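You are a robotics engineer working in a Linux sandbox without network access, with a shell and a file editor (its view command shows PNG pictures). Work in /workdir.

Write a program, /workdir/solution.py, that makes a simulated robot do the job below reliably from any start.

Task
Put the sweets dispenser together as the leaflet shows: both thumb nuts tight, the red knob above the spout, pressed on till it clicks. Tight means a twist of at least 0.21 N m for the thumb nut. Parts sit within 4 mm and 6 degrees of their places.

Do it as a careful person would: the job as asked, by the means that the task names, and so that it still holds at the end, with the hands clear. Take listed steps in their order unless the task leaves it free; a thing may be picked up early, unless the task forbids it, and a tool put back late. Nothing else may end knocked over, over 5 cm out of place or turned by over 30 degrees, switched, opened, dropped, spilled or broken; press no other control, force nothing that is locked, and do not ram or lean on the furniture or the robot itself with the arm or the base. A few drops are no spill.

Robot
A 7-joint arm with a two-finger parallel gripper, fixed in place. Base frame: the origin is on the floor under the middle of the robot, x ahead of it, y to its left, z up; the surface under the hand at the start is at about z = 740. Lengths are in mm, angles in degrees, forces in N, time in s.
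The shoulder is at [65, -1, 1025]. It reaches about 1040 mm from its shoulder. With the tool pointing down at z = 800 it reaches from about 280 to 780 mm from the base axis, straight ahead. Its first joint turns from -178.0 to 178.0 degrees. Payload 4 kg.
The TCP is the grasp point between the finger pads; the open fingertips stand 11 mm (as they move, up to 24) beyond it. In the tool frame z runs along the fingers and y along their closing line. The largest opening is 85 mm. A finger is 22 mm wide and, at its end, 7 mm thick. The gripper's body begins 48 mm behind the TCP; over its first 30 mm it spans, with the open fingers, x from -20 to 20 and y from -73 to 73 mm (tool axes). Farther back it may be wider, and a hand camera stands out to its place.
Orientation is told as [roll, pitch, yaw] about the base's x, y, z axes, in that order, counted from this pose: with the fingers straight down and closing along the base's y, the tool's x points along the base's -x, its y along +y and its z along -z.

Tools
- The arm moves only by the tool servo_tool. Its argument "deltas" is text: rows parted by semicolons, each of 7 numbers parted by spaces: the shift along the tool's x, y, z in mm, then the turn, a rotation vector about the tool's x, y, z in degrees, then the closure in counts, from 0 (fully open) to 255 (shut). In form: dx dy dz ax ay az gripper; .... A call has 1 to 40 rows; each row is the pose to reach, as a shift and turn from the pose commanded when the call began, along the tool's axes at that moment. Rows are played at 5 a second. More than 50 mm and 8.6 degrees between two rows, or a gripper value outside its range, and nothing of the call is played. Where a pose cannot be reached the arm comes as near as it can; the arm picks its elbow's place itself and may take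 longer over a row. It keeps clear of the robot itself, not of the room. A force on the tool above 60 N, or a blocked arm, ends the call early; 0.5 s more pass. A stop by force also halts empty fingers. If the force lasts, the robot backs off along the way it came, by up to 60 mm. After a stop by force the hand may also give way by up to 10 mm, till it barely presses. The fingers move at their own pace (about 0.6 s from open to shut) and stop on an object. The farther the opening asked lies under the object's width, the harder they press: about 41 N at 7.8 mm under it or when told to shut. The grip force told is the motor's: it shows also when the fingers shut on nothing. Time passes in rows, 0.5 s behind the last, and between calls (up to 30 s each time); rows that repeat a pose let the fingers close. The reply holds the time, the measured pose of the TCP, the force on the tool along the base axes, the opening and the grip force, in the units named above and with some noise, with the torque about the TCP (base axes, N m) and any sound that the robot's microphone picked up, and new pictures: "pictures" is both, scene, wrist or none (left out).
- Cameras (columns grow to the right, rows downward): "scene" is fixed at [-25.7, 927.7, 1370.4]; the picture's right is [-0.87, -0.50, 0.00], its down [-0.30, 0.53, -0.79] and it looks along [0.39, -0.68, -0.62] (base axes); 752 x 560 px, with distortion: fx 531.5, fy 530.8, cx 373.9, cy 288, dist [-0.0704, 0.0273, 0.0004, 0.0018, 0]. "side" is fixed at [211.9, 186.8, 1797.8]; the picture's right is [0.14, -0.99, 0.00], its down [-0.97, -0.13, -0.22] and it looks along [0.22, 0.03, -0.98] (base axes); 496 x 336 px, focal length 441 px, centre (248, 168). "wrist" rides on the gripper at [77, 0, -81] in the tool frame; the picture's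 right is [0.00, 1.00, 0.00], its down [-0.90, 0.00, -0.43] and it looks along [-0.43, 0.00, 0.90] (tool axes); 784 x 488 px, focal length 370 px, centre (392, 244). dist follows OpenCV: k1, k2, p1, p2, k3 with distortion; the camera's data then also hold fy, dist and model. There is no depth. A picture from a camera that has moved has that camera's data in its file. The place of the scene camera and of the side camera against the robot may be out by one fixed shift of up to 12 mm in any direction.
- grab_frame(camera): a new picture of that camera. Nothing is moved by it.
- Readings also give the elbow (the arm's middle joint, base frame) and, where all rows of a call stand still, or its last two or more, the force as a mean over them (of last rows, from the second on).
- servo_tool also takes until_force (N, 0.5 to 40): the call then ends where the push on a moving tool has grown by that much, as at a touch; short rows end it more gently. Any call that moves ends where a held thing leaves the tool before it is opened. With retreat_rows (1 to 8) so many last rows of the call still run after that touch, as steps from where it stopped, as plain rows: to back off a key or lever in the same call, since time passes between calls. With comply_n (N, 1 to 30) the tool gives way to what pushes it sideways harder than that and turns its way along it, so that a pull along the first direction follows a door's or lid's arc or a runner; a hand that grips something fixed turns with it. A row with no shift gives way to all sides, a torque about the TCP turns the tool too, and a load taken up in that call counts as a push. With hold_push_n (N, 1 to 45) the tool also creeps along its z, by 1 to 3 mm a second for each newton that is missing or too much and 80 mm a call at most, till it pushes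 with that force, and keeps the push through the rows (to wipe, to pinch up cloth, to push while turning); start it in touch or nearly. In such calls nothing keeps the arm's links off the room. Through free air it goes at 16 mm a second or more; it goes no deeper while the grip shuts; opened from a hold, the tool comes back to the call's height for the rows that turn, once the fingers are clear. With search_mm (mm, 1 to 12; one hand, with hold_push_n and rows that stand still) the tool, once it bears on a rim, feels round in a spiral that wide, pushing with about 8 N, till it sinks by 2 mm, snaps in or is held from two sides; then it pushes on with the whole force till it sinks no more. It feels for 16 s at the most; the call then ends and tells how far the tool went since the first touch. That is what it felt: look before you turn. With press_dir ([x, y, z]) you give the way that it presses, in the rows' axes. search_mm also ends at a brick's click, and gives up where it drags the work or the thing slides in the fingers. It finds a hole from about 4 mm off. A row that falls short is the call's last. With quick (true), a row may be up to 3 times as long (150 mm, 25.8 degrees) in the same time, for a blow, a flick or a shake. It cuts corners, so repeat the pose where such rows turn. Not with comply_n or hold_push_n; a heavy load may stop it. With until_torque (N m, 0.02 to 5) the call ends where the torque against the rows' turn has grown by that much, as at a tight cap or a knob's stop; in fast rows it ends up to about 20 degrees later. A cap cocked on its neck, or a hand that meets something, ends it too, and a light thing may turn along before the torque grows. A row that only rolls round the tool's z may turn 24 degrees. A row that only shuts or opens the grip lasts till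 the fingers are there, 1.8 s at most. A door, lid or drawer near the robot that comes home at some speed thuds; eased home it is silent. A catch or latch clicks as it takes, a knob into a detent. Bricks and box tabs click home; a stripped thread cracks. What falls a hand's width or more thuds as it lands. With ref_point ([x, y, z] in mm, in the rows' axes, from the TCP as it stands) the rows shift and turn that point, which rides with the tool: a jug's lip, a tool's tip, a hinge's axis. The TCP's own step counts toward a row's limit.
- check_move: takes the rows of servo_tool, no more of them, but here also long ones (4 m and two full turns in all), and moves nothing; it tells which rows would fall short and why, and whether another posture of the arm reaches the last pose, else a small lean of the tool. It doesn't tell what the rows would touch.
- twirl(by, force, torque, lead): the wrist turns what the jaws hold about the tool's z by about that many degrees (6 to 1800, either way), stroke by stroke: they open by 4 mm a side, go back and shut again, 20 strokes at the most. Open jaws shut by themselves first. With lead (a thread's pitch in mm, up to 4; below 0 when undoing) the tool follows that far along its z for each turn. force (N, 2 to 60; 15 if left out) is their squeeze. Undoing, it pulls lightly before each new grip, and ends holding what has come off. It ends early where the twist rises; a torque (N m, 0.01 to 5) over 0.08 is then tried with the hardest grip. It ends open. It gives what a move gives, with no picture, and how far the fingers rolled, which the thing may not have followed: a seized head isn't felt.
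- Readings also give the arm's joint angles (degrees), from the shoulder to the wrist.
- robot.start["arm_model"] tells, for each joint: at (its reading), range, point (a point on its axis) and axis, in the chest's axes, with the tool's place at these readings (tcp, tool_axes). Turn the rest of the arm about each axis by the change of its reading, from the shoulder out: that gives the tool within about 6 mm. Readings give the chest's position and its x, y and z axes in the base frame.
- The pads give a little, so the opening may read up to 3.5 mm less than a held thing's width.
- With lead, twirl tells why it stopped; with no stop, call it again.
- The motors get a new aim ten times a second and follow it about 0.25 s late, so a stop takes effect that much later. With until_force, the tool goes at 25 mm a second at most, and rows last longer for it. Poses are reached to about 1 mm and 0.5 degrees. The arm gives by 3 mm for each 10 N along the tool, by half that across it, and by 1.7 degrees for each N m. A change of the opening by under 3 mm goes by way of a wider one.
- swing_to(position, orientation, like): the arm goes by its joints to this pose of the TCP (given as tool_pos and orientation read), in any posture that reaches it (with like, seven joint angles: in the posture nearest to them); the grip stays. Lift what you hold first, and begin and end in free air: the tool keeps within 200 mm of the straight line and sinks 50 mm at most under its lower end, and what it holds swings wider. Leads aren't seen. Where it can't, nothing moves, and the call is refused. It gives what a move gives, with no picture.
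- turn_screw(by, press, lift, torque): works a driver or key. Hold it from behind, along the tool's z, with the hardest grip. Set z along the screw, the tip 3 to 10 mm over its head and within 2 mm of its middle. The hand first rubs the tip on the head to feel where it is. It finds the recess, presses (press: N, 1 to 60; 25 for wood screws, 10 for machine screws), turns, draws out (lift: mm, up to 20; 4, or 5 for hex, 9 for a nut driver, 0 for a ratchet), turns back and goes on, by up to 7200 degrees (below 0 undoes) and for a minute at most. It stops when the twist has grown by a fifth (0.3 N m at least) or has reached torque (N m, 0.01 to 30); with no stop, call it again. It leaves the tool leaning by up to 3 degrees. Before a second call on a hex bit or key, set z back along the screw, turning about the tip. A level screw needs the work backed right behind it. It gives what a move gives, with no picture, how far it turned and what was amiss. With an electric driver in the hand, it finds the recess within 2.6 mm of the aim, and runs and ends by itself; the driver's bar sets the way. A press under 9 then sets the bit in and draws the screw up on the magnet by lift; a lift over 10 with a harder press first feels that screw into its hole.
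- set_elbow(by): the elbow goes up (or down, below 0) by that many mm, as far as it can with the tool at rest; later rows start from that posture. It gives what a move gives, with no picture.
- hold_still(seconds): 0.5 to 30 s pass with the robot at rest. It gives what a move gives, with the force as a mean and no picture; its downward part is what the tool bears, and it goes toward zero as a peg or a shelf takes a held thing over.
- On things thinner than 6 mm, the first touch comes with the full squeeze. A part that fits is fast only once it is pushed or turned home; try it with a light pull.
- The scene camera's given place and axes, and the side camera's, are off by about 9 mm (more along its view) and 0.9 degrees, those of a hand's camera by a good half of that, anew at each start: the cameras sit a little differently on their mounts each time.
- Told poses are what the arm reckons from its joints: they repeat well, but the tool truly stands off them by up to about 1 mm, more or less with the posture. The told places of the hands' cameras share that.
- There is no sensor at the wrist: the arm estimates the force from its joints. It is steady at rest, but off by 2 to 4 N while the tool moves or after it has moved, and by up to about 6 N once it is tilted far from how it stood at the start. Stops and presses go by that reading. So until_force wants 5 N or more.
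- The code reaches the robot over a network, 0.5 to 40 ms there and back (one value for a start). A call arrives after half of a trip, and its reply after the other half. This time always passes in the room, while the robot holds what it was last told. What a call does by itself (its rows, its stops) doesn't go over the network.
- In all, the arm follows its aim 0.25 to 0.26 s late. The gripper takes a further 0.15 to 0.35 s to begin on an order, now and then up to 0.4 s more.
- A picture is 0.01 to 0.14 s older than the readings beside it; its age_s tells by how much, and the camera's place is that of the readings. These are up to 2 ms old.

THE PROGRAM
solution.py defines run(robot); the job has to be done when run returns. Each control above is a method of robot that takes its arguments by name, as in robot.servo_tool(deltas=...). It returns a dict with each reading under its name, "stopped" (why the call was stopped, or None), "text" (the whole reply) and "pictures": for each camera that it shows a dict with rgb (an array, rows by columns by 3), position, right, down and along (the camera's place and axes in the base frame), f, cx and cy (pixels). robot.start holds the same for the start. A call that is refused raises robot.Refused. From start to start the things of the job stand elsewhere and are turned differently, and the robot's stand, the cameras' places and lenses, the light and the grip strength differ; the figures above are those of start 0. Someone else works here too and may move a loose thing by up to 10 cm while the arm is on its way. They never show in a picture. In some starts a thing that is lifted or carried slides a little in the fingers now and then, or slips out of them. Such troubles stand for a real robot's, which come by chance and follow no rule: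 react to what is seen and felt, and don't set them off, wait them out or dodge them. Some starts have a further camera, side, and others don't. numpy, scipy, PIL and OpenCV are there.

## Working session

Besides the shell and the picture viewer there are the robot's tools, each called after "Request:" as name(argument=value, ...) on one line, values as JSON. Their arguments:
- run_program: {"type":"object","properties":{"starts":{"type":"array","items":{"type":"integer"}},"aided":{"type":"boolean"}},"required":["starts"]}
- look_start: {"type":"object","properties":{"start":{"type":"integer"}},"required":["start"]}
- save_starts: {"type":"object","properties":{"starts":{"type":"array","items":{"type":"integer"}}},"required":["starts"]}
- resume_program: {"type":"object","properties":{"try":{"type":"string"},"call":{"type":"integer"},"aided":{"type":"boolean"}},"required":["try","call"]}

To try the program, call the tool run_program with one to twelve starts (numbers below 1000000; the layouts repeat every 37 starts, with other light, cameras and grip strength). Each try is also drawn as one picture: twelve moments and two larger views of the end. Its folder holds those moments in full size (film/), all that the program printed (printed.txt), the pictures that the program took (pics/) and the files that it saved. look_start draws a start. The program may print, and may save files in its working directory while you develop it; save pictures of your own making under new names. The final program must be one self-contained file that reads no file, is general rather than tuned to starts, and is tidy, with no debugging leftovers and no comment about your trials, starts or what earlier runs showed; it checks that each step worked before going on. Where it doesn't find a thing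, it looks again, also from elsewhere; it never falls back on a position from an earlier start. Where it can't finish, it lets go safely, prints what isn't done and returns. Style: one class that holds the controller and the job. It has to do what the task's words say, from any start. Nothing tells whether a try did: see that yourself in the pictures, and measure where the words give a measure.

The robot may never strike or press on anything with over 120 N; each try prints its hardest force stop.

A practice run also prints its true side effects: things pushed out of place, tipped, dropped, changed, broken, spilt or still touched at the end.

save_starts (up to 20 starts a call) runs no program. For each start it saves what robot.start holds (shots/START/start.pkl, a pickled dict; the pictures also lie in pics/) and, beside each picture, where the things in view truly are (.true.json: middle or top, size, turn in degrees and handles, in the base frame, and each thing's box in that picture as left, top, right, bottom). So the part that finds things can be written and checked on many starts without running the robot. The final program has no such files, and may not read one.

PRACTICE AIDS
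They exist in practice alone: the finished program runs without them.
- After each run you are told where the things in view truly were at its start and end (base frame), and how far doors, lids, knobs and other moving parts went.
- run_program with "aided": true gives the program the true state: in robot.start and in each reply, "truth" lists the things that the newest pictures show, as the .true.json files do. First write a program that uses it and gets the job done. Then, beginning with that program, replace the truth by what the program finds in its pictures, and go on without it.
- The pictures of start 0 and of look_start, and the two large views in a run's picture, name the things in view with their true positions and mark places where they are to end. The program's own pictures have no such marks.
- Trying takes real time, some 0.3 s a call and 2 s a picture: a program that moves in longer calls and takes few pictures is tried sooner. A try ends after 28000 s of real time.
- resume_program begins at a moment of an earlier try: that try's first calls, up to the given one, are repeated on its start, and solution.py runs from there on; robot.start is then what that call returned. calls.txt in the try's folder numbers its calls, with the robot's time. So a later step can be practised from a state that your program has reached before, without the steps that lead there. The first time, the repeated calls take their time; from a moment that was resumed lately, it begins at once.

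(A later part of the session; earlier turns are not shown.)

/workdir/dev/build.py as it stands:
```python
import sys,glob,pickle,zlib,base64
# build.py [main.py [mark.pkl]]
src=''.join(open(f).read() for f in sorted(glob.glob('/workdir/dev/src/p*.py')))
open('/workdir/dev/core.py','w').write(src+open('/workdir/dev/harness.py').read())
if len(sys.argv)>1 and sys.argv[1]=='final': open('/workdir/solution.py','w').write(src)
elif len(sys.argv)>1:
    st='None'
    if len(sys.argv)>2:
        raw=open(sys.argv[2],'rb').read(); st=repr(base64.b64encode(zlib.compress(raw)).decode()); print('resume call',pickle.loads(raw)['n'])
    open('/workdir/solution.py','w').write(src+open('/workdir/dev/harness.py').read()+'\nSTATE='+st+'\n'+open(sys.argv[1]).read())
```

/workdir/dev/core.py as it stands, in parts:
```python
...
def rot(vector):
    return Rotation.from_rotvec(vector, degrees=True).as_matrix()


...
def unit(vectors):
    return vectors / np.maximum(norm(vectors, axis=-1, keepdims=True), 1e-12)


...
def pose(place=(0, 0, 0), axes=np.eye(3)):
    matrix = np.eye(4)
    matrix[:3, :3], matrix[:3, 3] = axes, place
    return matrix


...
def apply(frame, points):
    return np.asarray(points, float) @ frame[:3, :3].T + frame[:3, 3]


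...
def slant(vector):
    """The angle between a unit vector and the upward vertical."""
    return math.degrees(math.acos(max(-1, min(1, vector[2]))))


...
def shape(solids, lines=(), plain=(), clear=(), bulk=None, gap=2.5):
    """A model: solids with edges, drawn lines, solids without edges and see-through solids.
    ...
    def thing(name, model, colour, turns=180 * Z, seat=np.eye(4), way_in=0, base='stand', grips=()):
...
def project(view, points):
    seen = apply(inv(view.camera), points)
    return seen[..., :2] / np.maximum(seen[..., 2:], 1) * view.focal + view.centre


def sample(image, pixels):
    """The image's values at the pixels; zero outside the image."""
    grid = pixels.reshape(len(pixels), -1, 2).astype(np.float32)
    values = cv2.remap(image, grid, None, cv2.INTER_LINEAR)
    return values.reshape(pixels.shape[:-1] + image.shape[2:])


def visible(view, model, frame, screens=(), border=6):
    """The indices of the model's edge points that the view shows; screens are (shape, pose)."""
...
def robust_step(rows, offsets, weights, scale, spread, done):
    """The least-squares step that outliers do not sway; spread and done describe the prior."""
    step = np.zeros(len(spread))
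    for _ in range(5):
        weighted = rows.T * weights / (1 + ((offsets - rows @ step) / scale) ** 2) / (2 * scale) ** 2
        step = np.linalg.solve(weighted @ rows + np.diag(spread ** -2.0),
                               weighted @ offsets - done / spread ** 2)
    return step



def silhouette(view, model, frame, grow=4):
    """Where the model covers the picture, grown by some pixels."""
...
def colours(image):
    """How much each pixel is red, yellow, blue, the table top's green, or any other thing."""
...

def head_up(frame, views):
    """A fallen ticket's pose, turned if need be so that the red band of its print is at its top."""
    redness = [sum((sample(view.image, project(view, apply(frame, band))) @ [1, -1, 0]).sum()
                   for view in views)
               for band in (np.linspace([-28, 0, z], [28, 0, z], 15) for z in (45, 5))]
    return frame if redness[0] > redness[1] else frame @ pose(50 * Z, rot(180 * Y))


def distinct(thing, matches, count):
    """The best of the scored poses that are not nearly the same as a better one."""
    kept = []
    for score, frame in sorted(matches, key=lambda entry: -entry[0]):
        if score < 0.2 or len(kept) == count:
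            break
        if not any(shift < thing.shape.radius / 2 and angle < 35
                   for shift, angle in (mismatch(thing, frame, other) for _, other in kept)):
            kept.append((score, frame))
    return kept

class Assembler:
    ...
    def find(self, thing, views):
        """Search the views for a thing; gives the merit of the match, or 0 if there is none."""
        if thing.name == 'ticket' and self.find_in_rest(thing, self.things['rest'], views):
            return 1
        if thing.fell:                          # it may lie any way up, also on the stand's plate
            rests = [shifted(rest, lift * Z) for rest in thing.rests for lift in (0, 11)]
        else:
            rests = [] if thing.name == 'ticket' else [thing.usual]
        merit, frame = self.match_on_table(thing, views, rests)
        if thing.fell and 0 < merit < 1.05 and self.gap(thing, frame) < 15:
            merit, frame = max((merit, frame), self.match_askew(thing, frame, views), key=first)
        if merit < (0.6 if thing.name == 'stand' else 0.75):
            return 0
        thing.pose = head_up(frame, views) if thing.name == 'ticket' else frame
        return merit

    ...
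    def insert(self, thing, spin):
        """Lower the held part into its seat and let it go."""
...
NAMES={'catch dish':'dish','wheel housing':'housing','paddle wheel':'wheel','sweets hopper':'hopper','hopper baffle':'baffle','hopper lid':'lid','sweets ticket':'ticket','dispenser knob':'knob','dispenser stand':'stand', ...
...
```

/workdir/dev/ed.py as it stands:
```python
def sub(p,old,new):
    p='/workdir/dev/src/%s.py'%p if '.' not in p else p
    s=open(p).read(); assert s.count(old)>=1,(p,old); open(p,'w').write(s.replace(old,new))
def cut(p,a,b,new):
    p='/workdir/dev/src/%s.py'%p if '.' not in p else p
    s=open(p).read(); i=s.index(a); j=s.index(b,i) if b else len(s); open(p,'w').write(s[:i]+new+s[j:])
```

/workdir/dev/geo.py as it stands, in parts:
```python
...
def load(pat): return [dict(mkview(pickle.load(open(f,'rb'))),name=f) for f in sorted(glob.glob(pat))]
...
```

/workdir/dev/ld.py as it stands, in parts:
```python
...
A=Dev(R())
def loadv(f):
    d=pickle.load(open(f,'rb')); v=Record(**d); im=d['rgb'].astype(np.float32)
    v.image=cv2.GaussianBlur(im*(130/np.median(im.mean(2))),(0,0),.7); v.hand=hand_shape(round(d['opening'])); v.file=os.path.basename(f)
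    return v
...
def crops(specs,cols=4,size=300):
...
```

```bash
cd /workdir/dev; cat src/p5.py src/p6.py
```

```text
    # ------------------------------------------------------------ planning

    def price(self, tool, way, length, opening, thing):
        """What it costs to have the tool at the pose, having come that far along the way."""
        hand, others = self.hand(opening), self.placed(thing)
        if (self.room_for(hand, tool, []) < 2.5
                or self.wall_room(apply(tool, hand.rim - 110 * Z)).min() < 35):
            return math.inf
        cost = max(self.posture(shifted(tool, -back * way))[0] for back in (0, length))
        if cost == math.inf:
            return cost
        gap = min(self.room_for(hand, shifted(tool, -back), others)
                  for back in (0 * way, length / 2 * way, length * way, 40 * tool[:3, 2]))
        return cost + 6 * max(0, 5 - gap) if gap > 0.5 else math.inf

    def cheapest(self, thing, grip, options, opening, bound=math.inf):
        """The least cost under the bound of having a thing so gripped at a pose, and that pose.

        An option is a cost of its own, a pose, and the direction and length of the way there.
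        """
        best = bound, None
        options = [(cost + 0.75 * slant(-(frame @ grip.tool)[:3, 2]), frame, way, length)
                   for cost, frame, way, length in options if (frame @ grip.tool)[2, 2] < -0.3]
        for cost, frame, way, length in sorted(options, key=first):
            if cost < best[0]:
                cost += self.price(frame @ grip.tool, way, length, opening, thing)
                best = min(best, (cost, frame), key=first)
        return best

    def plan(self, thing, grips, endings):
        """The cheapest way to take a thing to one of endings(grip), or None."""
        best, starts = Record(cost=math.inf), [thing.pose @ spin for spin in thing.turns]
        for grip in sorted(grips, key=lambda g: g.cost + min(slant(-(s @ g.tool)[:3, 2])
                                                             for s in starts)):
            options = [(grip.cost, start, (start @ grip.tool)[:3, 2], 60) for start in starts]
            cost, start = self.cheapest(thing, grip, options, grip.opening, best.cost)
            if start is not None:
                more, goal = self.cheapest(thing, grip, endings(grip), grip.width + 8, best.cost - cost)
                if goal is not None:
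                    best = Record(cost=cost + more, grip=grip, start=start, goal=goal)
        return best if best.cost < math.inf else None

    def seat(self, thing):
        """Where a part belongs, given how the thing that receives it stands."""
        base = self.things[thing.base]
        yaw = bearing(base.pose[:3, 1]) - 90
        return pose(base.pose[:3, 3], rot(yaw * Z)) @ inv(base.seat) @ thing.seat

    def plan_fitting(self, thing):
        """How to take a part straight to its seat.

        A nut is held so that the hand can turn it, the knob so that the camera sees it end on.
        """
        seat, grips, turns = self.seat(thing), thing.grips, thing.turns
        if 'nut' in thing.name:
            seat, grips, turns = shifted(seat, 6 * Z), grips[:1], turns[:1]
        if thing.name == 'knob':
            grips = [grip for grip in grips if slant(unit((grip.tool @ CAMERA)[:3, 3])) < 32]
        endings = [(0, seat @ spin, -seat[:3, 2], thing.way_in + 25) for spin in turns]
        return self.plan(thing, grips, lambda grip: endings)

    def resting_places(self, thing, grip, spot, aim=0):
        """Ways to put a gripped thing down at the spot; the nearer its tilt to aim, the cheaper."""
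        found, leans = [], range(-60, 61, 15)
        yaws = self.chance.permutation(range(0, 360, 45))      # in a random order of liking
        for lean in [ahead * Y for ahead in leans] + [side * X for side in leans if side]:
            axes = rot(lean) @ DOWN @ grip.tool[:3, :3].T
            cost = 6 * abs(tilt_of(thing, axes) - aim) + abs(lean[0])
            centred = pose(-axes @ thing.shape.middle * [1, 1, 0]
                           + (2 - (thing.shape.rim @ axes[2]).min()) * Z, axes)
            found += [(cost + 20 * rank, pose(spot, rot(yaw * Z)) @ centred, -Z, 40)
                      for rank, yaw in enumerate(yaws)]
        return found

    def free_spot(self, thing):
        """The spot on the table, at a handy distance, with the most room round it."""
        others = np.vstack([apply(t.pose, t.shape.rim) for t in self.placed(thing)])

        def merit(spot):
            gap = norm((others - spot)[:, :2], axis=1).min() - thing.shape.radius
            return (min(gap, 110) - 0.25 * abs(norm(spot[:2]) - 540)
                    - 0.05 * norm(spot - thing.pose[:3, 3]))

        spots = [rot(side * Z) @ [radius, 0, TABLE]
                 for side in range(-180, 180, 4) for radius in range(425, 700, 25)]
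        return max((spot for spot in spots if self.off_table(spot) < -130), key=merit)

    # ------------------------------------------------------------ handling

    def place_again(self, thing, spread, reaches):
        """Look for the pose of a thing that lies still; it has to be about where it was."""
        yaw = 0 if len(thing.turns) == 12 and abs(thing.pose[2, 2]) > 0.9 else spread
        frame, share = self.fit(thing, thing.pose, [self.look()], [spread, spread, 0, 0, 0, yaw], reaches)
        if share < 0.35:
            raise RuntimeError('the %s is not where it was' % thing.name)
        return frame

    def grasp(self, thing, plan):
        grip, thing.pose = plan.grip, plan.start
        tool = thing.pose @ grip.tool
        self.fingers(grip.opening)
        hovers = [tool @ pose(-back * Z) for back in (110, 85, 60)]
        self.travel(next(t for t in hovers if self.posture(t)[0] < math.inf), [tool])
        thing.pose = self.place_again(thing, 5, WIDE)
        self.feel(thing.pose @ grip.tool @ pose(-28 * Z), 10, 5)
        thing.pose = self.place_again(thing, 2, NARROW)
        tool = thing.pose @ grip.tool
        self.move(tool @ pose(-28 * Z), exact=True)
        if not self.feel(tool, 10, 3) and apart(self.tool, tool)[0] > 3:
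            raise RuntimeError('the fingers met something on their way to the %s' % thing.name)
        self.move(tool, exact=True)
        self.grip, self.least, hold = grip, max(0.7, grip.width - 5), inv(self.tool) @ thing.pose
        self.fingers(grip.shut)
        self.strength = self.reply['finger_force']
        if not self.least < self.opening < grip.width + 5 or self.strength < 2:
            raise RuntimeError('the fingers missed the %s' % thing.name)
        self.place_again(thing, 2, NARROW)
        self.held, self.hold = thing, hold

    def lift(self):
        self.move(self.within_reach(shifted(self.tool, 30 * Z), 728))

    def inspect(self, view):
        """Find how the held thing sits in the fingers: it may have slid down or swung between them."""
        thing, closing = self.held, view.tool[:3, 1]
        across = unit(np.cross(closing, Z))
        axes = np.c_[across, closing, np.cross(across, closing)]
        pivot, best = apply(view.tool, (fingertip(self.opening) - 6) * Z), (0, self.hold)
        for drop in (0, 2.5, 5, 7.5, 10):
            frame, share = self.fit(thing, shifted(view.tool @ self.hold, -drop * axes[:, 2]), [view],
                                    [0.5, 0.5, 1, 0.6, 1.5, 0.6], NARROW, pivot, axes)
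            best = max(best, (share - 0.05 * (drop > 0), inv(view.tool) @ frame), key=first)
        self.hold = best[1]

    def move_stand(self, frame):
        """Take the stand, with all that is on it, to be at the pose."""
        stand = self.things['stand']
        change = frame @ inv(stand.pose)
        for thing in self.placed():
            if thing.done or thing is stand:
                thing.pose = change @ thing.pose

    def follow_stand(self, views, thing):
        """Fit the stand, which may slide, and then the thing that is to receive the part."""
        stand, base = self.things['stand'], self.things[thing.base]
        frame, share = self.fit(stand, stand.pose, views, [1.5, 1.5, 0, 0, 0, 0.5], NARROW)
        for shift in (4 * Y, -4 * Y, 9 * Y, 15 * Y, 5 * X, -5 * X) if share < 0.8 else ():
            other, more = self.fit(stand, stand.pose @ pose(shift), views, [3, 3, 0, 0, 0, 1], WIDE[1:])
            if more > share + 0.08:
                frame, share = other, more
        self.stand_lost = share < 0.3
        if self.stand_lost:
            raise RuntimeError('the stand is not where it was')
        if share > 0.5:
            self.move_stand(frame)
        if base is not stand:
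            frame, share = self.fit(base, base.pose, views, [0.7, 0.7, 0, 0, 0, 0.7], NARROW[1:])
            if share > 0.5:
                base.pose = frame

    def find_stand_again(self, thing):
        stand = Record(**vars(self.things['stand']))
        self.search([stand], self.survey())
        self.move_stand(stand.pose)
        self.follow_stand(self.close_views(apply(stand.pose, [0, -35, 50]), 3), thing)

    def seat_tool(self, spin, back):
        """The tool pose that has the held part so far short of its seat."""
        return self.seat(self.held) @ pose(back * Z) @ spin @ inv(self.hold)

    def shortfall(self):
        return (inv(self.seat(self.held)) @ self.tool @ self.hold)[2, 3]

    def offer(self, spin):
        """Line the held part up with its seat, and feel its way in till it meets something."""
        thing = self.held
        self.move(self.seat_tool(spin, thing.way_in + 10))
        view = self.look()
        self.inspect(view)
        self.follow_stand([view], thing)
        self.move(self.seat_tool(spin, thing.way_in + 4), exact=True)
        return not self.feel(self.seat_tool(spin, -7), 7, 1.5)

    def grope(self):
        """Let the held part, which bears on a rim, feel round for its opening."""
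        way = -self.seat(self.held)[:3, 2] @ self.tool[:3, :3]
        self.play([self.tool] * 3, hold_push_n=8, search_mm=4, press_dir=way.round(4).tolist())

    def release(self):
        thing, self.held = self.held, None
        thing.pose, thing.fell = self.tool @ self.hold, True
        self.fingers(self.grip.width + 8)
        self.move(self.within_reach(self.tool @ pose(-55 * Z), 728))

    def set_down(self, aim=0):
        """Put the held thing down on a free spot of the table, tilted by about aim."""
        thing, grip = self.held, Record(tool=inv(self.hold))
        places = self.resting_places(thing, grip, self.free_spot(thing), aim)
        goal = self.cheapest(thing, grip, places, self.grip.width + 8)[1]
        if goal is None:
            raise RuntimeError('there is no place to put the %s down' % thing.name)
        self.travel(shifted(goal, 30 * Z) @ grip.tool, [goal @ grip.tool])
        self.feel(shifted(goal, -14 * Z) @ grip.tool, 6, 2)
        self.release()
        thing.fell = slant(thing.pose[:3, 2]) > 8 or thing.name == 'ticket'

    def pushes(self, thing):
        """Random ways to push a part by 50 mm, each with its cost and the tool's last pose."""
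        rim, spot = apply(thing.pose, thing.shape.rim), self.free_spot(thing)
        least = min(8, self.gap(thing, thing.pose)) - 1
        for aim in self.chance.choice(rim, 400):
            heading, yaw, lean, sink = self.chance.uniform(0, [360, 360, 35, 20])
            way, height = rot(heading * Z) @ X, max(aim[2] - sink, TABLE + 3 + lean / 4)
            lane = rim[(np.abs((rim - aim) @ np.cross(Z, way)) < 10) & (rim[:, 2] > height + 3)]
            moved = shifted(thing.pose, 50 * way)
            if len(lane) and self.gap(thing, moved) > least and self.off_table(moved[:3, 3]) < -100:
                axes = rot(lean * unit(np.cross(aim, Z))) @ rot(yaw * Z) @ DOWN
                tip = np.r_[lane[(lane @ way).argmin(), :2], height]
                tool = pose(tip + 40 * way - fingertip(0) * axes[:, 2], axes)
                if room(self.hand(0), shifted(tool, -65 * way), thing.shape, thing.pose) > 4:
                    yield norm(moved[:3, 3] - spot), tool, way, 65

    def shove(self, thing):
        """Push a part that cannot be gripped where it lies, to get it elsewhere and turned."""
        options = list(self.pushes(thing))
        tool = self.cheapest(thing, Record(tool=np.eye(4)), options, 0)[1]
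        if tool is None:
            raise RuntimeError('the %s cannot be got at where it lies' % thing.name)
        way = next(option[2] for option in options if option[1] is tool)
        self.fingers(0)
        self.travel(shifted(tool, -65 * way), [tool])
        self.feel(tool, 8, 5)
        thing.pose, thing.fell = shifted(thing.pose, 50 * way), True
        self.move(shifted(self.tool, -20 * way))

    def back_off(self):
        """After a setback: put down what is held, or open the fingers and draw them back."""
        if self.held:
            self.move(self.tool @ pose(self.hold[:3, 2] * self.way_out()))
            self.set_down()
        elif self.tool[2, 3] < 1100:
            self.fingers(max(self.opening, self.grip.width) + 8)
            self.move(self.within_reach(self.tool @ pose(-50 * Z), 728))

    def way_out(self):
        """How far the held part has to go back to be free of its seat."""
        place = (inv(self.seat(self.held)) @ self.tool @ self.hold)[:3, 3]
        return max(0, self.held.way_in + 20 - place[2]) if norm(place[:2]) < 20 else 0

    # ------------------------------------------------------------ the job

    def insert(self, thing, spin):
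        """Lower the held part into its seat and let it go."""
        limit = min(0.5 * thing.way_in, 9)
        for count in range(6):
            touched = self.offer(spin)
            if touched and count and self.shortfall() > limit:
                self.grope()
            if touched and self.shortfall() < limit:
                return self.release()
        raise RuntimeError('the %s does not go into its seat' % thing.name)

    def press_on(self, knob, spin):
        """Bring the held knob onto the shaft, and push it home."""
        for count in range(4):
            if self.offer(spin) and count and self.shortfall() > 12:
                self.grope()
            if self.push_home():
                return self.release()
        raise RuntimeError('the knob does not click')

    def push_home(self):
        """Push the held knob along the shaft till it clicks; True if it has."""
        for force in (12, 20, 30):
            if not self.clicked and self.shortfall() < 12:
                self.feel(self.tool @ pose(-8 * self.hold[:3, 2]), force, 1)
        return self.clicked

    def start_thread(self, nut):
        """Set the held nut on its stud, and turn it till a light pull finds it caught."""
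        for _ in range(4):
            if self.offer(turn(STROKE * Z)):
                axis = pose((self.tool @ self.hold)[:3, 3])
                self.play([axis @ turn(-angle * Z) @ inv(axis) @ self.tool
                           for angle in np.linspace(0, 2 * STROKE, 10)[1:]])
                if not self.feel(shifted(self.tool, 7 * Z), 8, 0.7):
                    self.move(shifted(self.tool, -2 * Z))
                    self.held, nut.pose, nut.fell = None, self.tool @ self.hold, True
                    return self.fingers(33)
        raise RuntimeError('the %s does not catch on its stud' % nut.name)

    def round_nut(self, nut, roll, height=2):
        """The tool pose, so far rolled, that has the fingers round a nut on its stud."""
        return shifted(self.seat(nut) @ nut.grips[0].tool, height * Z, roll * Z)

    def twist(self, nut, torque):
        """Give the nut a stroke with the hardest grip; True if the twist rose to the torque."""
        self.move(self.round_nut(nut, 30))
        reply = self.note(self.robot.twirl(by=60, force=60, torque=torque, lead=1))
        return 'twist' in (reply['stopped'] or '')

    def tighten(self, nut):
        """Run a caught nut down in short strokes, which the hopper leaves room for, and tighten it.

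        Weak fingers slip on the nut's ribs and gain little with each stroke, so they make more.
        """
        shut, wide = [round(255 * (1 - opening / OPEN)) for opening in (23, 33)]
        rolls = [self.round_nut(nut, roll) for roll in np.linspace(STROKE, -STROKE, 4)]
        self.move(rolls[0], exact=True)
        for _ in range(6):
            self.play((rolls + rolls[::-1]) * 5, ([shut] * 4 + [wide] * 4) * 5)
        if not any(self.twist(nut, SNUG) and self.twist(nut, SNUG) for _ in range(20)):
            raise RuntimeError('the %s does not come to bear' % nut.name)
        for _ in range(round(max(4, 2.3 * (36 - self.strength)))):
            self.twist(nut, FIRM)
        if not any(self.twist(nut, min(TIGHT, 0.008 * self.strength)) for _ in range(4)):
            raise RuntimeError('the %s does not stay tight' % nut.name)
        self.move(self.round_nut(nut, 0))
        self.move(self.round_nut(nut, 0, 57))
        nut.pose = self.seat(nut)

    def engaged(self, thing):
        """Whether a nut is on its stud, or the knob on its shaft, however far."""
        frame = inv(self.seat(thing)) @ thing.pose
        return (norm(frame[:2, 3]) < 4 and -6 < frame[2, 3] < thing.way_in + 5
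                and abs(frame[2, 2]) > 0.96)

    def seated(self, thing):
        shift, angle = mismatch(thing, thing.pose, self.seat(thing))
        return shift < 3.5 and (angle < 5 or thing.name == 'wheel')

    def confirm(self, thing):
        """Look at a part that has just been let go; True if it sits in its place."""
        view = self.look()
        self.follow_stand([view], thing)
        frame, share = self.fit(thing, thing.pose, [view], [2, 2, 1.5, 2, 2, 2], NARROW)
        if share > 0.5:
            thing.pose = frame
        return share > 0.5 and self.seated(thing)

    def turn_over(self, thing):
        """Put a part that cannot be taken straight to its seat down in a better way.

        If standing it up does not help, it is only turned round every other time.
        """
        thing.regrips += 1
        spot = self.free_spot(thing)
        aim = tilt_of(thing, thing.pose) if thing.regrips > 2 and thing.regrips % 2 else 0
        plan = self.plan(thing, thing.grips, lambda grip: self.resting_places(thing, grip, spot, aim))
        if plan is None:
            return self.shove(thing)
        self.grasp(thing, plan)
        self.lift()
        self.set_down(aim)

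    def bring(self, thing, spin):
        """Carry the gripped part to its seat."""
        self.lift()
        self.travel(self.seat_tool(spin, thing.way_in + 30), [self.seat_tool(spin, 0)])
        self.inspect(self.look())

    def attempt(self, thing):
        """Take the next step towards having the part in its place; True once it is there."""
        self.locate(thing)
        if 'nut' in thing.name and self.engaged(thing):
            self.fingers(36)
            self.travel(self.round_nut(thing, STROKE, 50), [self.round_nut(thing, STROKE)])
            if not self.feel(self.round_nut(thing, STROKE), 10):
                raise RuntimeError('the fingers met something on their way to the %s' % thing.name)
            self.tighten(thing)
            return True
        if self.seated(thing) and (self.clicked or thing.name != 'knob'):
            return True
        plan = self.plan_fitting(thing)
        if plan is None:
            self.turn_over(thing)
            return False
        self.grasp(thing, plan)
        spin = inv(self.seat(thing)) @ plan.goal
        if 'nut' in thing.name:
            self.bring(thing, turn(STROKE * Z))
            self.start_thread(thing)
            self.tighten(thing)
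        elif thing.name != 'knob':
            self.bring(thing, spin)
            self.insert(thing, spin)
            return self.confirm(thing)
        elif not self.engaged(thing):
            self.bring(thing, spin)
            self.press_on(thing, spin)
        elif self.push_home():
            self.release()
        else:
            raise RuntimeError('the knob does not click')
        return self.clicked or thing.name != 'knob'

    def install(self, thing):
        for count in range(15):
            try:
                if count:
                    self.back_off()
                if self.stand_lost:
                    self.find_stand_again(thing)
                if self.attempt(thing):
                    seat = self.seat(thing)
                    thing.pose = min((thing.pose @ spin for spin in thing.turns),
                                     key=lambda frame: apart(frame, seat)[1])
                    thing.done = True
                    return print('The %s is in place.' % thing.name)
            except RuntimeError as setback:
                print('Setback: %s.' % setback)
        raise RuntimeError('the %s does not get into its place' % thing.name)

    def assemble(self):
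        parts = [thing for thing in self.things.values() if thing.grips]
        try:
            self.take_stock()
            for thing in parts:
                self.install(thing)
        except (RuntimeError, LookupError, self.robot.Refused) as reason:
            print('Stopped, as %s. Not in place: %s.'
                  % (reason, ', '.join(thing.name for thing in parts if not thing.done)))
            with suppress(RuntimeError, self.robot.Refused):
                self.back_off()
        if not self.held:
            self.rise(1120)


def run(robot):
    Assembler(robot).assemble()
```

```bash
cd /workdir/dev; cat t29.py; echo ------; cat m14.py; echo -----; cat harness.py; echo ----; cat ld.py; echo; cat m11.py
```

```text
from ld import *
def facing(v,f,p,n): return unit(v.camera[:3,3]-apply(f,p))@f[:3,:3]@n
def dish(f,V):
    o=[]
    for v in V:
        if facing(v,f,20*Z,Z)>.3:
            sharp=cv2.dilate(np.abs(cv2.Laplacian(v.image.mean(2),cv2.CV_32F)),np.ones((5,5),np.uint8))
            m=A.things['dish'].shape; i=visible(v,m,f,[(v.hand,v.tool)]); P=m.points[i]; P=P[P[:,2]>21]
            if len(P)>20: o.append(np.percentile(sample(sharp,project(v,apply(f,P))),20))
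    return np.round(o).astype(int)
def knob(f,V):
    return np.round([sample(v.colours['red'],project(v,apply(f,level(circle(2,corners=6),0)))).mean() for v in V if facing(v,f,0*Z,-Z)>.3],1)
def ticket(f,V):
    return np.round([sample(v.colours['red'],project(v,apply(f,np.linspace([-28,0,45],[28,0,45],15)))).mean() for v in V],1)
for name in sys.argv[1:]:
  for g in sorted(glob.glob('/workdir/runs/0[45]*/v*_place_again_%s.pkl'%name)):
    d=os.path.dirname(g); n=int(os.path.basename(g)[1:4]); fs=[]
    if '050' in d: continue
    while len(fs)<7 and os.path.exists(d+'/v%03d_over.pkl'%(n-1-len(fs))): fs.insert(0,d+'/v%03d_over.pkl'%(n-1-len(fs)))
    if len(fs)<5 or n<16: continue
    p=pickle.load(open(g,'rb')); f=p['old']; th=A.things[name]; t=[t for t in p['truth'] if NAMES[t['name']]==name]
    if not t or norm(apply(f,th.shape.middle)-t[0]['centre'])>10 or name=='ticket' and t[0]['tilt']<45: continue
    V=[loadv(x) for x in fs]
    if name!='dish':
        for v in V: v.colours=colours(v.image)
    h=f@pose(2*th.shape.middle*Z,rot(180*Y)); fn=globals()[name]
    print(d[-11:],n,'true',t[0]['tilt'],'found %.0f'%slant(f[:3,2]),fn(f,V),'flipped',fn(h,V),flush=True)
------
class Job(Dev):
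    quiet=True; told=set()
    def fit(s,thing,frame,views,*a,**k):
        new,share=Assembler.fit(s,thing,frame,views,*a,**k); who=sys._getframe(1).f_code.co_name
        if who in('place_again','confirm') or who=='follow_stand' and (a[0][0]<3 or norm((new-thing.pose)[:3,3])>2 and share>.6): s.show(who,views[-1],thing,share,new,frame,a,k)
        return new,share
    def inspect(s,view):
        old=view.tool@s.hold; super().inspect(view); new=view.tool@s.hold
        s.show('inspect',view,s.held,Assembler.fit(s,s.held,new,[view],[0]*6,(2,))[1],new,old)
    def twist(s,nut,torque):
        r=super().twist(nut,torque); s.tw=getattr(s,'tw','')+('STF' if r else 'stf')[(torque!=SNUG)+(torque==FIRM)]; return r
    def tighten(s,nut):
        s.tw=''
        try: return super().tighten(nut)
        finally: print('  tighten N',s.strength,s.tw)
    def overview(s):
        v=super().overview(); s.dump('over',v,table=s.table); cv2.imwrite('v%03d_over.jpg'%s.shots,v.rgb[::-1,::-1,::-1]); v.n=s.shots
        for t in v.truth or []:
            n,P=true_pose(t); T=[x for x in s.things.values() if n in x.name and x.pose is not None and x is not s.held]
            if T:
                d=min(norm(apply(x.pose,x.shape.middle)[:2]-t['centre'][:2]) for x in T)
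                if d>20 and (n,tuple(t['centre'])) not in s.told: s.told.add((n,tuple(t['centre']))); print('  TRUTH moved',n,t['centre'],t['yaw'],t['tilt'],round(d))
        return v
    def match_on_table(s,thing,views,rests):
        m,f=super().match_on_table(thing,views,rests); e=''
        if f is not None:
            c=apply(f,thing.shape.middle); T=[t for v in views for t in v.truth or [] if NAMES[t['name']] in thing.name]
            e='at %s up %s yaw %.0f'%(c.round(0),f[2,:3].round(2),bearing(f[:3,1])-90)
            if T: t=min(T,key=lambda t:norm(c-t['centre'])); e+=' err %s tyaw %s tilt %s'%((c-t['centre']).round(0),t['yaw'],t['tilt'])
        print('  find',thing.name,'v%s'%[v.n for v in views][-3:],'%.2f'%m,e); return m,f
    def calibrate(s):
        V=super().calibrate(); print('cal',len(V),s.mount[:3,3].round(1)); return V
    def plan(s,thing,*a):
        t=time.process_time(); p=super().plan(thing,*a)
        print('  plan',thing.name,p and '%d (grip %d w%.0f, %d, %d)'%(p.cost,p.grip.cost,p.grip.width,slant(-(p.start@p.grip.tool)[:3,2]),slant(-(p.goal@p.grip.tool)[:3,2])),'cpu %.0f'%(time.process_time()-t)); return p
    def offer(s,spin):
        r=super().offer(spin); print('  offer',r,'short %.1f'%s.shortfall(),s.reply['force']); return r
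    def grope(s):
        p=s.tool; super().grope(); print('  grope',(s.tool-p)[:3,3].round(1),'short %.1f'%s.shortfall(),s.reply['text'][:0],s.reply['stopped'])
    def seated(s,thing):
        r=super().seated(thing); d=inv(s.seat(thing))@thing.pose
        if norm(d[:3,3])<30: print('  seated',r,d[:3,3].round(1),np.round(mismatch(thing,thing.pose,s.seat(thing)),1))
        return r
    def attempt(s,thing):
        s.mark(thing.name+str(s.robot.n)); return super().attempt(thing)
    def back_off(s):
        print('  at t',s.reply['t'],'call',s.robot.n,'tool',s.tool[:3,3].round(0),'open',s.opening); return super().back_off()
class Drop(Job):
    """Practice only: lets chosen parts go on their way, several times, and skips the other parts."""
    def bring(s,thing,spin):
        if not s.left: return super().bring(thing,spin)
        rnd=np.random.default_rng(int(s.reply['t']*10))
        s.lift(); goal=s.seat_tool(spin,thing.way_in+30); j=s.posture(goal)[1]; ends=[(t,s.room_at(t)) for t in (s.tool,goal)]
        path=next((p for p in (s.route(goal,j,z) for z in np.arange(s.cruising_height(goal),1300,25)) if s.clear(p,ends)),None)
        path=[p for a,b in zip([s.tool,*path],path) for p in between(a,b)] if path and s.playable(path) else [s.tool]
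        k=int(rnd.random()**1.5*.6*len(path)); s.left-=1; s.n_att=0
        if k>8: s.follow(path[:k-8])
        part=[s.tool]*2+path[max(0,k-8):k+1]; op=round(255*(1-min(OPEN,s.opening+12)/OPEN))
        s.note(s.robot.servo_tool(deltas=s.rows(part,[s.closure]*(len(part)-3)+[op]*3)))
        thing.regrips=0; print('  DROP',thing.name,k,len(path),s.tool[:3,3].round(0)); s.robot.hold_still(seconds=2); s.score.append([thing.name,0]); s.fingers(0)
        print('  NOT DROPPED'); raise RuntimeError('still held')
    def attempt(s,thing):
        if s.score and s.score[-1][0]==thing.name:
            s.score[-1][1]+=1
            if s.score[-1][1]>9: raise LookupError('gave up')
        return super().attempt(thing)
    def tighten(s,nut):
        s.strength=99; return super().tighten(nut)
    def twist(s,nut,torque): return True
    def assemble(s):
        s.score=[]; s.take_stock()
        for name,n in PLAN:
            s.left=n; th=s.things[name]
            for k in range(3):
                try: s.install(th); break
                except RuntimeError as e: print('Setback: again',e); s.back_off()
                except LookupError as e:
                    print('Stopped',e); s.score.append(['FAIL',name]); s.back_off()
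                    if name in('housing','hopper','wheel'): return
                    break
PLAN=[('dish',0),('housing',0),('wheel',0),('hopper',0),('left nut',3),('knob',3),('baffle',3),('lid',3)]
def run(robot):
    a=Drop(robot,STATE)
    out=sys.stdout; sys.stdout=open('log.txt','w',buffering=1)
    try: a.assemble()
    finally:
        sys.stdout.close(); sys.stdout=out; print('N',a.strength,' '.join('%s:%s'%tuple(x) for x in a.score))
-----


# ======================================================= dev harness
import sys, pickle, time
np.set_printoptions(suppress=True)
import time, base64, zlib
NAMES={'catch dish':'dish','wheel housing':'housing','paddle wheel':'wheel','sweets hopper':'hopper','hopper baffle':'baffle','hopper lid':'lid','sweets ticket':'ticket','dispenser knob':'knob','dispenser stand':'stand','ticket rest':'rest','leaflet':'leaflet','thumb nut':'nut'}
def true_pose(t):
    n=NAMES[t['name']]; R=rot(t['yaw']*Z); p=np.array(t['centre'],float); p[2]=TABLE
    if n=='stand': p+=R@[0,44,0]
    if n=='wheel': p+=R@[0,9.8,18.7]; R=R@rot(30*Y)
    if n=='ticket': p[2]+=5
    return n,pose(p,R)
def draw(view,items,scale=1):
    im=np.clip(view.image,0,255).astype(np.uint8)
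    if scale!=1: im=cv2.resize(im,None,fx=scale,fy=scale,interpolation=cv2.INTER_CUBIC)
    for (model,frame,screens),col in zip(items,[(255,0,255)]+[(0,255,255)]*20):
        for u in (project(view,apply(frame,model.points[visible(view,model,frame,screens)]))+.5)*scale-.5:
            cv2.circle(im,tuple(np.round(u*16).astype(int)),10,col,-1,cv2.LINE_AA,4)
    return im
class Proxy:
    def __init__(s,r): s.r=r; s.n=0; s.start=r.start; s.Refused=r.Refused; s.truth=r.start.get('truth'); s.pic=None
    def __getattr__(s,k):
        f=getattr(s.r,k)
        def g(**a):
            s.n+=1
            try: r=f(**a)
            except s.Refused as e: print('   [%d %s REFUSED %s]'%(s.n,k,str(e)[:200])); raise
            if r.get('pictures'): s.truth=r.get('truth'); s.pic=r['pictures'].get('wrist')
            if r.get('stopped') and 'as much as was asked' not in r['stopped'] and 'torque asked' not in r['stopped']: print('   [%d %s stopped: %s]'%(s.n,k,r['stopped'][:200]))
            if 'out of reach' in r['text']: print('   [%d out of reach]'%s.n)
            if 'would fall short' in r: print('   [%d check: %s]'%(s.n,r['would fall short'][:160]))
            if k=='swing_to': print('   [%d swing]'%s.n,*([np.round(a['like']),np.subtract(r['joint angles'],a['like']).round(0)] if np.abs(np.subtract(r['joint angles'],a['like'])).max()>4 else []))
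            for key in r:
                if 'sound' in key or 'heard' in key: print('   [%d %s: %s]'%(s.n,key,r[key]))
            return r
        return g
class Dev(Assembler):
    def __init__(s,robot,state=None):
        s.shots=0; s.bias=np.zeros(3)
        if state is None: super().__init__(Proxy(robot))
        else:
            d=pickle.loads(zlib.decompress(base64.b64decode(state))); s.robot=Proxy(robot); s.robot.n=d.pop('n')
            s.things=catalogue(); held=d.pop('held')
            for k,v in d.pop('things').items(): vars(s.things[k]).update(v)
            s.stand_lost=False; s.chance=np.random.default_rng(0); s.clicked=False; s.strength=36; vars(s).update(d); s.held=held and s.things[held]
            if 'tool_pos' in robot.start: s.note(robot.start)
    def mark(s,name,extra=None):
        d={k:v for k,v in vars(s).items() if k not in('robot','things','held','reply') and not callable(v)}
        d.update(n=s.robot.n,held=s.held and s.held.name,extra=extra,things={k:{a:b for a,b in vars(t).items() if a in('pose','done','fell')} for k,t in s.things.items()})
        pickle.dump(d,open('mark_%s.pkl'%name.replace(' ','_'),'wb')); print('== mark',name,'call',s.robot.n,'t',s.reply.get('t'),'cpu %.0f'%time.process_time())
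    def look(s):
        v=super().look(); v.truth=s.robot.truth; v.opening=s.opening; v.rgb=s.robot.pic['rgb']; return v
    def dump(s,tag,view,**more):
        s.shots+=1
        d={k:v for k,v in vars(view).items() if k in('told','camera','tool','focal','centre','truth','opening','rgb')}
        d.update(more,mount=s.mount,held=s.held and s.held.name,hold=s.hold,poses={k:t.pose for k,t in s.things.items()})
        pickle.dump(d,open('v%03d_%s.pkl'%(s.shots,tag.replace(' ','_')),'wb'))
    quiet=False
    def fit(s,thing,frame,views,*a,**k):
        new,share=super().fit(thing,frame,views,*a,**k)
        if not s.quiet: s.show(sys._getframe(1).f_code.co_name,views[-1],thing,share,new,frame,a,k)
        return new,share
    def show(s,tag,view,thing,share,frame=None,old=None,a=None,k=None):
        if frame is None: frame=old=view.tool@s.hold if thing is s.held else thing.pose
        s.dump(tag+'_'+thing.name,view,frame=frame,name=thing.name,old=old,args=a,kw=k)
        items=[(thing.shape,frame,s.screens(view,thing))]+[(t.shape,t.pose,s.screens(view,t)) for t in s.placed(thing) if t.name=='stand' and 0]
        cv2.imwrite('v%03d_%s_%s.jpg'%(s.shots,tag,thing.name.replace(' ','_')),draw(view,items)[::-1,::-1,::-1])
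        err=''
        for t in view.truth or []:
            n,P=true_pose(t)
            if n in thing.name:
                c=apply(frame,(thing.shape.rim.min(0)+thing.shape.rim.max(0))/2)
                if norm(c-t['centre'])<30: err=' err %s yaw %.1f tilt %s'%((c-t['centre']).round(1),wrap(bearing(frame[:3,1])-90-t['yaw'],180 if len(thing.turns)<12 else 30),t['tilt'])
        print('  v%03d %s %s %.2f d %s %s%s'%(s.shots,tag,thing.name,share,(frame-old)[:3,3].round(1),rotvec(frame[:3,:3]@old[:3,:3].T).round(1),err))
    def from_truth(s,truth):
        for t in truth:
            n,P=true_pose(t)
            if n=='nut': n='left nut' if s.things['left nut'].pose is None or apart(s.things['left nut'].pose,P)[0]<5 else 'right nut'
            s.things[n].pose=P
    def refind(s,thing):
        s.fingers(80); s.move(s.within_reach(shifted(s.tool,60*Z),720))
        p=thing.pose[:3,3]*[1,1,0]+TABLE*Z; old=thing.pose; thing.pose=None
        s.travel(s.within_reach(s.viewpoint(p,480,bearing(p)+180,25),710))
        T=[t for t in s.look().truth if NAMES[t['name']] in thing.name]
        t=min(T,key=lambda t:norm(np.array(t['centre'])[:2]-p[:2])+3*abs(t['centre'][2]-750)); print('  refound',t)
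        thing.pose=true_pose(t)[1]
    def retry(s,name,job):
        for k in range(4):
            try: return job()
            except LookupError as e:
                print('  !!',e,'t',s.reply['t']); s.refind(s.things[name])
        raise RuntimeError('gave up')
----
from core import *
import glob,os
class R: 
    start=pickle.load(open('/workdir/shots/0/start.pkl','rb')); Refused=Exception
A=Dev(R())
def loadv(f):
    d=pickle.load(open(f,'rb')); v=Record(**d); im=d['rgb'].astype(np.float32)
    v.image=cv2.GaussianBlur(im*(130/np.median(im.mean(2))),(0,0),.7); v.hand=hand_shape(round(d['opening'])); v.file=os.path.basename(f)
    return v
def setup(v):
    A.mount=v.mount; A.held=v.held and A.things[v.held]; A.hold=v.hold; A.tool=v.tool; A.opening=v.opening
    for k,p in v.poses.items(): A.things[k].pose=p
def sheet(ims,out='/workdir/dev/m.png',cols=2):
    h=max(i.shape[0] for i in ims); w=max(i.shape[1] for i in ims)
    ims=[np.pad(i,((0,h-i.shape[0]),(0,w-i.shape[1]),(0,0))) for i in ims]
    while len(ims)%cols: ims.append(ims[0]*0)
    cv2.imwrite(out,np.vstack([np.hstack(ims[i:i+cols]) for i in range(0,len(ims),cols)])[...,::-1])
def label(im,t):
    im=np.ascontiguousarray(im); cv2.putText(im,t,(4,16),0,.55,(255,255,0),1,cv2.LINE_AA); return im
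def from_mark(path):
    class R: start={}; Refused=Exception
    return Dev(R(),base64.b64encode(zlib.compress(open(path,'rb').read())).decode())
def crops(specs,cols=4,size=300):
    ims=[]
    for run,name,ns,r in specs:
        for n in ns:
            v=loadv(glob.glob('/workdir/runs/%s/v%03d_*.pkl'%(run,n))[0]); t=[t for t in v.truth if name in t['name']]
            if not t: ims.append(np.zeros((size,size,3),np.uint8)); continue
            u=project(v,np.array(t[0]['centre'])).clip(0,[783,487]); c=cv2.getRectSubPix(v.rgb,(2*r,2*r),tuple(map(float,u)))
            ims.append(label(cv2.resize(c,(size,size),interpolation=cv2.INTER_CUBIC),'%d tilt %d'%(n,t[0]['tilt'])))
    sheet(ims,cols=cols)

class Job(Dev):
    quiet=True; told=set()
    def fit(s,thing,frame,views,*a,**k):
        new,share=Assembler.fit(s,thing,frame,views,*a,**k); who=sys._getframe(1).f_code.co_name
        if who in('place_again','confirm') or who=='follow_stand' and (a[0][0]<3 or norm((new-thing.pose)[:3,3])>2 and share>.6): s.show(who,views[-1],thing,share,new,frame,a,k)
        return new,share
    def inspect(s,view):
        old=view.tool@s.hold; super().inspect(view); new=view.tool@s.hold
        s.show('inspect',view,s.held,Assembler.fit(s,s.held,new,[view],[0]*6,(2,))[1],new,old)
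    def twist(s,nut,torque):
        r=super().twist(nut,torque); s.tw=getattr(s,'tw','')+('STF' if r else 'stf')[(torque!=SNUG)+(torque==FIRM)]; return r
    def tighten(s,nut):
        s.tw=''
        try: return super().tighten(nut)
        finally: print('  tighten N',s.strength,s.tw)
    def overview(s):
        v=super().overview(); s.dump('over',v,table=s.table); cv2.imwrite('v%03d_over.jpg'%s.shots,v.rgb[::-1,::-1,::-1]); v.n=s.shots
        for t in v.truth or []:
            n,P=true_pose(t); T=[x for x in s.things.values() if n in x.name and x.pose is not None and x is not s.held]
            if T:
                d=min(norm(apply(x.pose,x.shape.middle)[:2]-t['centre'][:2]) for x in T)
                if d>20 and (n,tuple(t['centre'])) not in s.told: s.told.add((n,tuple(t['centre']))); print('  TRUTH moved',n,t['centre'],t['yaw'],t['tilt'],round(d))
        return v
    def match_on_table(s,thing,views,rests):
        m,f=super().match_on_table(thing,views,rests); e=''
        if f is not None:
            c=apply(f,thing.shape.middle); T=[t for v in views for t in v.truth or [] if NAMES[t['name']] in thing.name]
            e='at %s up %s yaw %.0f'%(c.round(0),f[2,:3].round(2),bearing(f[:3,1])-90)
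            if T: t=min(T,key=lambda t:norm(c-t['centre'])); e+=' err %s tyaw %s tilt %s'%((c-t['centre']).round(0),t['yaw'],t['tilt'])
        print('  find',thing.name,'v%s'%[v.n for v in views][-3:],'%.2f'%m,e); return m,f
    def calibrate(s):
        V=super().calibrate(); print('cal',len(V),s.mount[:3,3].round(1)); return V
    def plan(s,thing,*a):
        t=time.process_time(); p=super().plan(thing,*a)
        print('  plan',thing.name,p and '%d (grip %d w%.0f, %d, %d)'%(p.cost,p.grip.cost,p.grip.width,slant(-(p.start@p.grip.tool)[:3,2]),slant(-(p.goal@p.grip.tool)[:3,2])),'cpu %.0f'%(time.process_time()-t)); return p
    def offer(s,spin):
        r=super().offer(spin); print('  offer',r,'short %.1f'%s.shortfall(),s.reply['force']); return r
    def grope(s):
        p=s.tool; super().grope(); print('  grope',(s.tool-p)[:3,3].round(1),'short %.1f'%s.shortfall(),s.reply['text'][:0],s.reply['stopped'])
    def seated(s,thing):
        r=super().seated(thing); d=inv(s.seat(thing))@thing.pose
        if norm(d[:3,3])<30: print('  seated',r,d[:3,3].round(1),np.round(mismatch(thing,thing.pose,s.seat(thing)),1))
        return r
    def attempt(s,thing):
        s.mark(thing.name+str(s.robot.n)); return super().attempt(thing)
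    def back_off(s):
        print('  at t',s.reply['t'],'call',s.robot.n,'tool',s.tool[:3,3].round(0),'open',s.opening); return super().back_off()
def run(robot):
    a=Job(robot,STATE)
    if STATE: a.take_stock=lambda:None; inst=a.install; a.install=lambda t: t.done or inst(t)
    out=sys.stdout; sys.stdout=open('log.txt','w',buffering=1)
    try: a.assemble()
    finally:
        sys.stdout.close(); sys.stdout=out
        L=open('log.txt').read().split('\n'); print('placed',sum(t.done for t in a.things.values()),'N',a.strength,[l for l in L if l.startswith(('Setback','Stopped'))][:12])
```

```bash
cd /workdir/dev; cp -r src src_ctx8; cat > e.py <<'EOF'
from ed import *
cut('p2','def head_up','def distinct','''def telltale(thing, frame, view):
    """How much a view speaks for the pose of a part whose outline is the same either way up."""
    points = thing.shape.points[visible(view, thing.shape, frame, [(view.hand, view.tool)])]
    facing = unit(apply(inv(frame), view.camera[:3, 3]))[2]
    if thing.name == 'dish':                    # its rim is sharp all round, its bottom is smooth
        sharp = np.abs(cv2.Laplacian(view.image.mean(2), cv2.CV_32F)) / 21
        image = cv2.dilate(sharp, np.ones((5, 5), np.uint8))
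        points = points[(points[:, 2] > 21) & (facing > 0.3)]
    elif thing.name == 'knob':                  # its bore is dark
        image = 1 - view.colours['red']
        points = points[(norm(points, axis=1) < 5) & (facing < -0.3)] / 2
    else:                                       # the ticket has a red band along its top
        image, points = view.colours['red'], points[points[:, 2] > 49.9] * [0.8, 1, 0.9]
    if len(points) < 8:
        return 0
    return min(1, np.percentile(sample(image, project(view, apply(frame, points))), 20)) - 0.5


def right_way_up(thing, frame, views):
    """The pose or its upturned twin, whichever the views bear out."""
    twins = frame, frame @ pose(2 * thing.shape.middle * Z, rot(180 * Y))
    return max(twins, key=lambda twin: sum(telltale(thing, twin, view) for view in views))


''')
sub('p4b',"""        thing.pose = head_up(frame, views) if thing.name == 'ticket' else frame
""","""        in_doubt = thing.fell and thing.name in ('dish', 'knob', 'ticket')
        thing.pose = right_way_up(thing, frame, views) if in_doubt else frame
""")
sub('p2','    return step\n\n\n\n','    return step\n\n\n')
EOF
python3 e.py; python3 build.py
cat > t30.py <<'EOF'
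from ld import *
for name in sys.argv[1:]:
  n_ok=n_all=n_old=0
  for g in sorted(glob.glob('/workdir/runs/0[45]*/v*_place_again_%s.pkl'%name)):
    d=os.path.dirname(g); n=int(os.path.basename(g)[1:4]); fs=[]
    if '050' in d: continue
    while len(fs)<7 and os.path.exists(d+'/v%03d_over.pkl'%(n-1-len(fs))): fs.insert(0,d+'/v%03d_over.pkl'%(n-1-len(fs)))
    if len(fs)<5 or n<16: continue
    p=pickle.load(open(g,'rb')); f=p['old']; th=A.things[name]; t=[t for t in p['truth'] if NAMES[t['name']]==name]
    if not t or norm(apply(f,th.shape.middle)-t[0]['centre'])>10 or name=='ticket' and t[0]['tilt']<45: continue
    V=[loadv(x) for x in fs]
    for v in V: v.colours=colours(v.image)
    h=f@pose(2*th.shape.middle*Z,rot(180*Y))
    a,b=[sum(telltale(th,x,v) for v in V) for x in (f,h)]
    print(d[-11:],n,'true',t[0]['tilt'],'found %.0f'%slant(f[:3,2]),'%.2f %.2f'%(a,b),'FLIP' if b>a else '',flush=True)
EOF
OMP_NUM_THREADS=1 python3 t30.py dish > o1.txt & OMP_NUM_THREADS=1 python3 t30.py knob ticket > o2.txt; wait; cat o1.txt; echo; cat o2.txt
```

```text
043_start24 18 true 0 found 0 -0.38 0.00 FLIP
/048_start1 84 true 0 found 0 3.50 0.00 
048_start17 24 true 0 found 0 2.87 0.00 
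/048_start2 25 true 0 found 0 2.59 0.00 
/048_start5 28 true 0 found 0 3.17 0.00 
/048_start6 28 true 0 found 0 3.50 0.00 
/052_start1 25 true 0 found 0 3.50 0.00 
/052_start1 35 true 0 found 0 3.50 0.00 
/052_start1 45 true 0 found 0 3.50 0.00 
/052_start1 54 true 0 found 0 3.50 0.00 
052_start11 24 true 90 found 90 0.13 -0.90 
052_start11 34 true 0 found 0 3.27 0.00 
052_start11 44 true 0 found 0 3.25 0.00 
052_start11 54 true 0 found 0 2.89 0.00 
052_start17 24 true 0 found 0 3.04 0.00 
/052_start2 29 true 0 found 179 0.00 1.84 FLIP
/052_start2 39 true 90 found 90 -0.17 -0.73 
/052_start2 49 true 180 found 178 0.00 -0.46 
/052_start2 59 true 0 found 0 2.67 0.00 
/052_start2 69 true 0 found 0 2.58 0.00 
/053_start7 25 true 0 found 0 3.48 0.00 

043_start26 124 true 0 found 2 0.00 -3.50 
/043_start8 95 true 0 found 0 0.00 -3.00 
/048_start5 181 true 0 found 2 0.00 -3.50 
/048_start6 141 true 0 found 1 0.00 -2.50 
053_start18 108 true 0 found 1 0.00 -3.50 
053_start18 118 true 0 found 2 0.00 -3.50 
053_start18 127 true 87 found 88 -0.98 -0.50 FLIP
053_start27 113 true 87 found 85 -0.12 -0.50 
053_start27 123 true 0 found 2 0.00 -3.50 
053_start27 133 true 90 found 91 0.33 -0.50 
053_start27 143 true 0 found 2 0.00 -3.50 
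053_start33 159 true 0 found 2 0.00 -3.50 
/053_start7 153 true 0 found 2 0.00 -3.50 
/053_start7 162 true 180 found 2 0.00 1.12 FLIP
/053_start7 213 true 90 found 88 0.35 -0.50 
051_start12 49 true 90 found 90 2.24 -2.50 
051_start12 57 true 90 found 90 2.17 -2.50 
051_start12 137 true 90 found 90 -0.39 -3.50 
051_start12 147 true 90 found 89 2.35 -3.50 
051_start12 157 true 90 found 90 2.34 -3.50 
051_start12 167 true 90 found 90 2.60 -3.50 
051_start12 176 true 90 found 89 1.93 -3.00 
051_start20 46 true 90 found 89 2.17 -3.50 
051_start20 56 true 90 found 89 2.20 -3.50 
051_start20 65 true 94 found 92 2.01 -3.00 
051_start20 75 true 90 found 90 1.70 -3.50 
051_start20 85 true 90 found 90 2.24 -3.50 
051_start20 95 true 90 found 89 2.19 -3.50 
/051_start5 45 true 90 found 89 -0.25 -3.00 
/051_start5 55 true 90 found 89 -0.20 -3.50 
/051_start5 65 true 90 found 89 -0.36 -3.50 
/051_start5 80 true 91 found 90 0.05 -3.50 
/051_start5 90 true 90 found 90 -0.81 -3.50 
/051_start6 46 true 90 found 90 1.65 -3.50 
/051_start6 56 true 90 found 89 1.73 -3.50 
/051_start6 66 true 90 found 89 1.71 -3.50 
/051_start6 76 true 90 found 90 1.29 -3.50 
/051_start6 85 true 90 found 90 0.80 -3.00 
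/051_start6 95 true 90 found 89 1.42 -3.50 
/051_start6 105 true 90 found 89 1.12 -3.50 
/051_start6 115 true 90 found 90 1.49 -3.50 
/051_start6 124 true 90 found 89 0.79 -3.00 
/051_start6 136 true 90 found 89 0.35 -3.50 
/051_start6 146 true 90 found 89 1.81 -3.50 
/051_start6 156 true 90 found 90 1.50 -3.50 
```

```bash
cd /workdir/dev; grep -n "v11[89]\|v12[0-9]\|v13[0-3]\|DROP knob\|plan knob\|Setback" ../runs/053_start18/log.txt | sed -n 1,60p | cut -c1-200 | tail -32; cat > t31.py <<'EOF'
from ld import *
crops([('053_start18','knob',range(120,128),45),('043_start24','dish',range(11,19),90)],cols=8,size=200)
EOF
python3 t31.py
```

```text
81:Setback: the left nut slipped out of the fingers.
92:Setback: the left nut slipped out of the fingers.
120:Setback: the left nut slipped out of the fingers.
137:  plan knob 169 (grip 16 w33, 44, 52) cpu 4
141:  DROP knob 0 23 [ 376. -100.  822.]
142:Setback: the knob slipped out of the fingers.
147:  plan knob 171 (grip 16 w33, 29, 64) cpu 3
152:  DROP knob 18 36 [428.  -3. 876.]
153:Setback: the knob slipped out of the fingers.
159:  plan knob 152 (grip 16 w33, 43, 52) cpu 5
164:  v118 place_again knob 0.86 d [-0.2  0.3 -0. ] [-0. -0. -0.] err [-1.8  0.1  0.1] yaw 1.8 tilt 0
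165:  v119 place_again knob 0.64 d [ 0.2 -0.2 -0. ] [-0.  0. -0.] err [-1.6 -0.   0.1] yaw 1.8 tilt 0
166:  v120 place_again knob 0.58 d [-0.5  0.3 -0. ] [ 0. -0. -0.] err [-1.   0.2  0.1] yaw 1.8 tilt 0
168:  DROP knob 23 42 [465.  68. 904.]
169:Setback: the knob slipped out of the fingers.
174:  plan knob 140 (grip 16 w33, 28, 41) cpu 1
175:  v127 place_again knob 0.71 d [ 0.6 -0.5 -0. ] [-0.   0.   0.1] err [-0.5 -1.3 -0.5] yaw -8.4 tilt 87
176:  v128 place_again knob 0.74 d [ 1.2 -0.1  0. ] [0.  0.  1.8] err [ 0.5 -1.6 -0.5] yaw -6.5 tilt 87
177:  v129 place_again knob 0.67 d [ 0.2 -1.2 -0. ] [-0.  -0.  -1.7] err [ 0.9 -1.6 -0.5] yaw -12.2 tilt 88
178:  v130 inspect knob 0.67 d [0.1 0.5 1.2] [-0.  -0.4 -0. ] err [-0.9  0.2  0.2] yaw 0.3 tilt 90
179:  v131 inspect knob 0.68 d [ 0.  -0.   0.1] [-0.   0.1 -0.3] err [-0.1 -0.2  0.5] yaw 2.0 tilt 89
180:  v132 follow_stand stand 0.75 d [-0.   0.4  0. ] [-0.  0. -0.] err [-0.8 -0.3 -0.8] yaw -0.1 tilt 0
181:  v133 follow_stand wheel 0.70 d [ 0.1 -0.5  0. ] [0.  0.  0.2] err [ 0.6 -1.  -0.1] yaw -0.3 tilt 90
204:Setback: the baffle slipped out of the fingers.
216:Setback: the baffle slipped out of the fingers.
228:Setback: the baffle slipped out of the fingers.
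255:Setback: the lid slipped out of the fingers.
266:Setback: the lid slipped out of the fingers.
277:Setback: the lid slipped out of the fingers.
```

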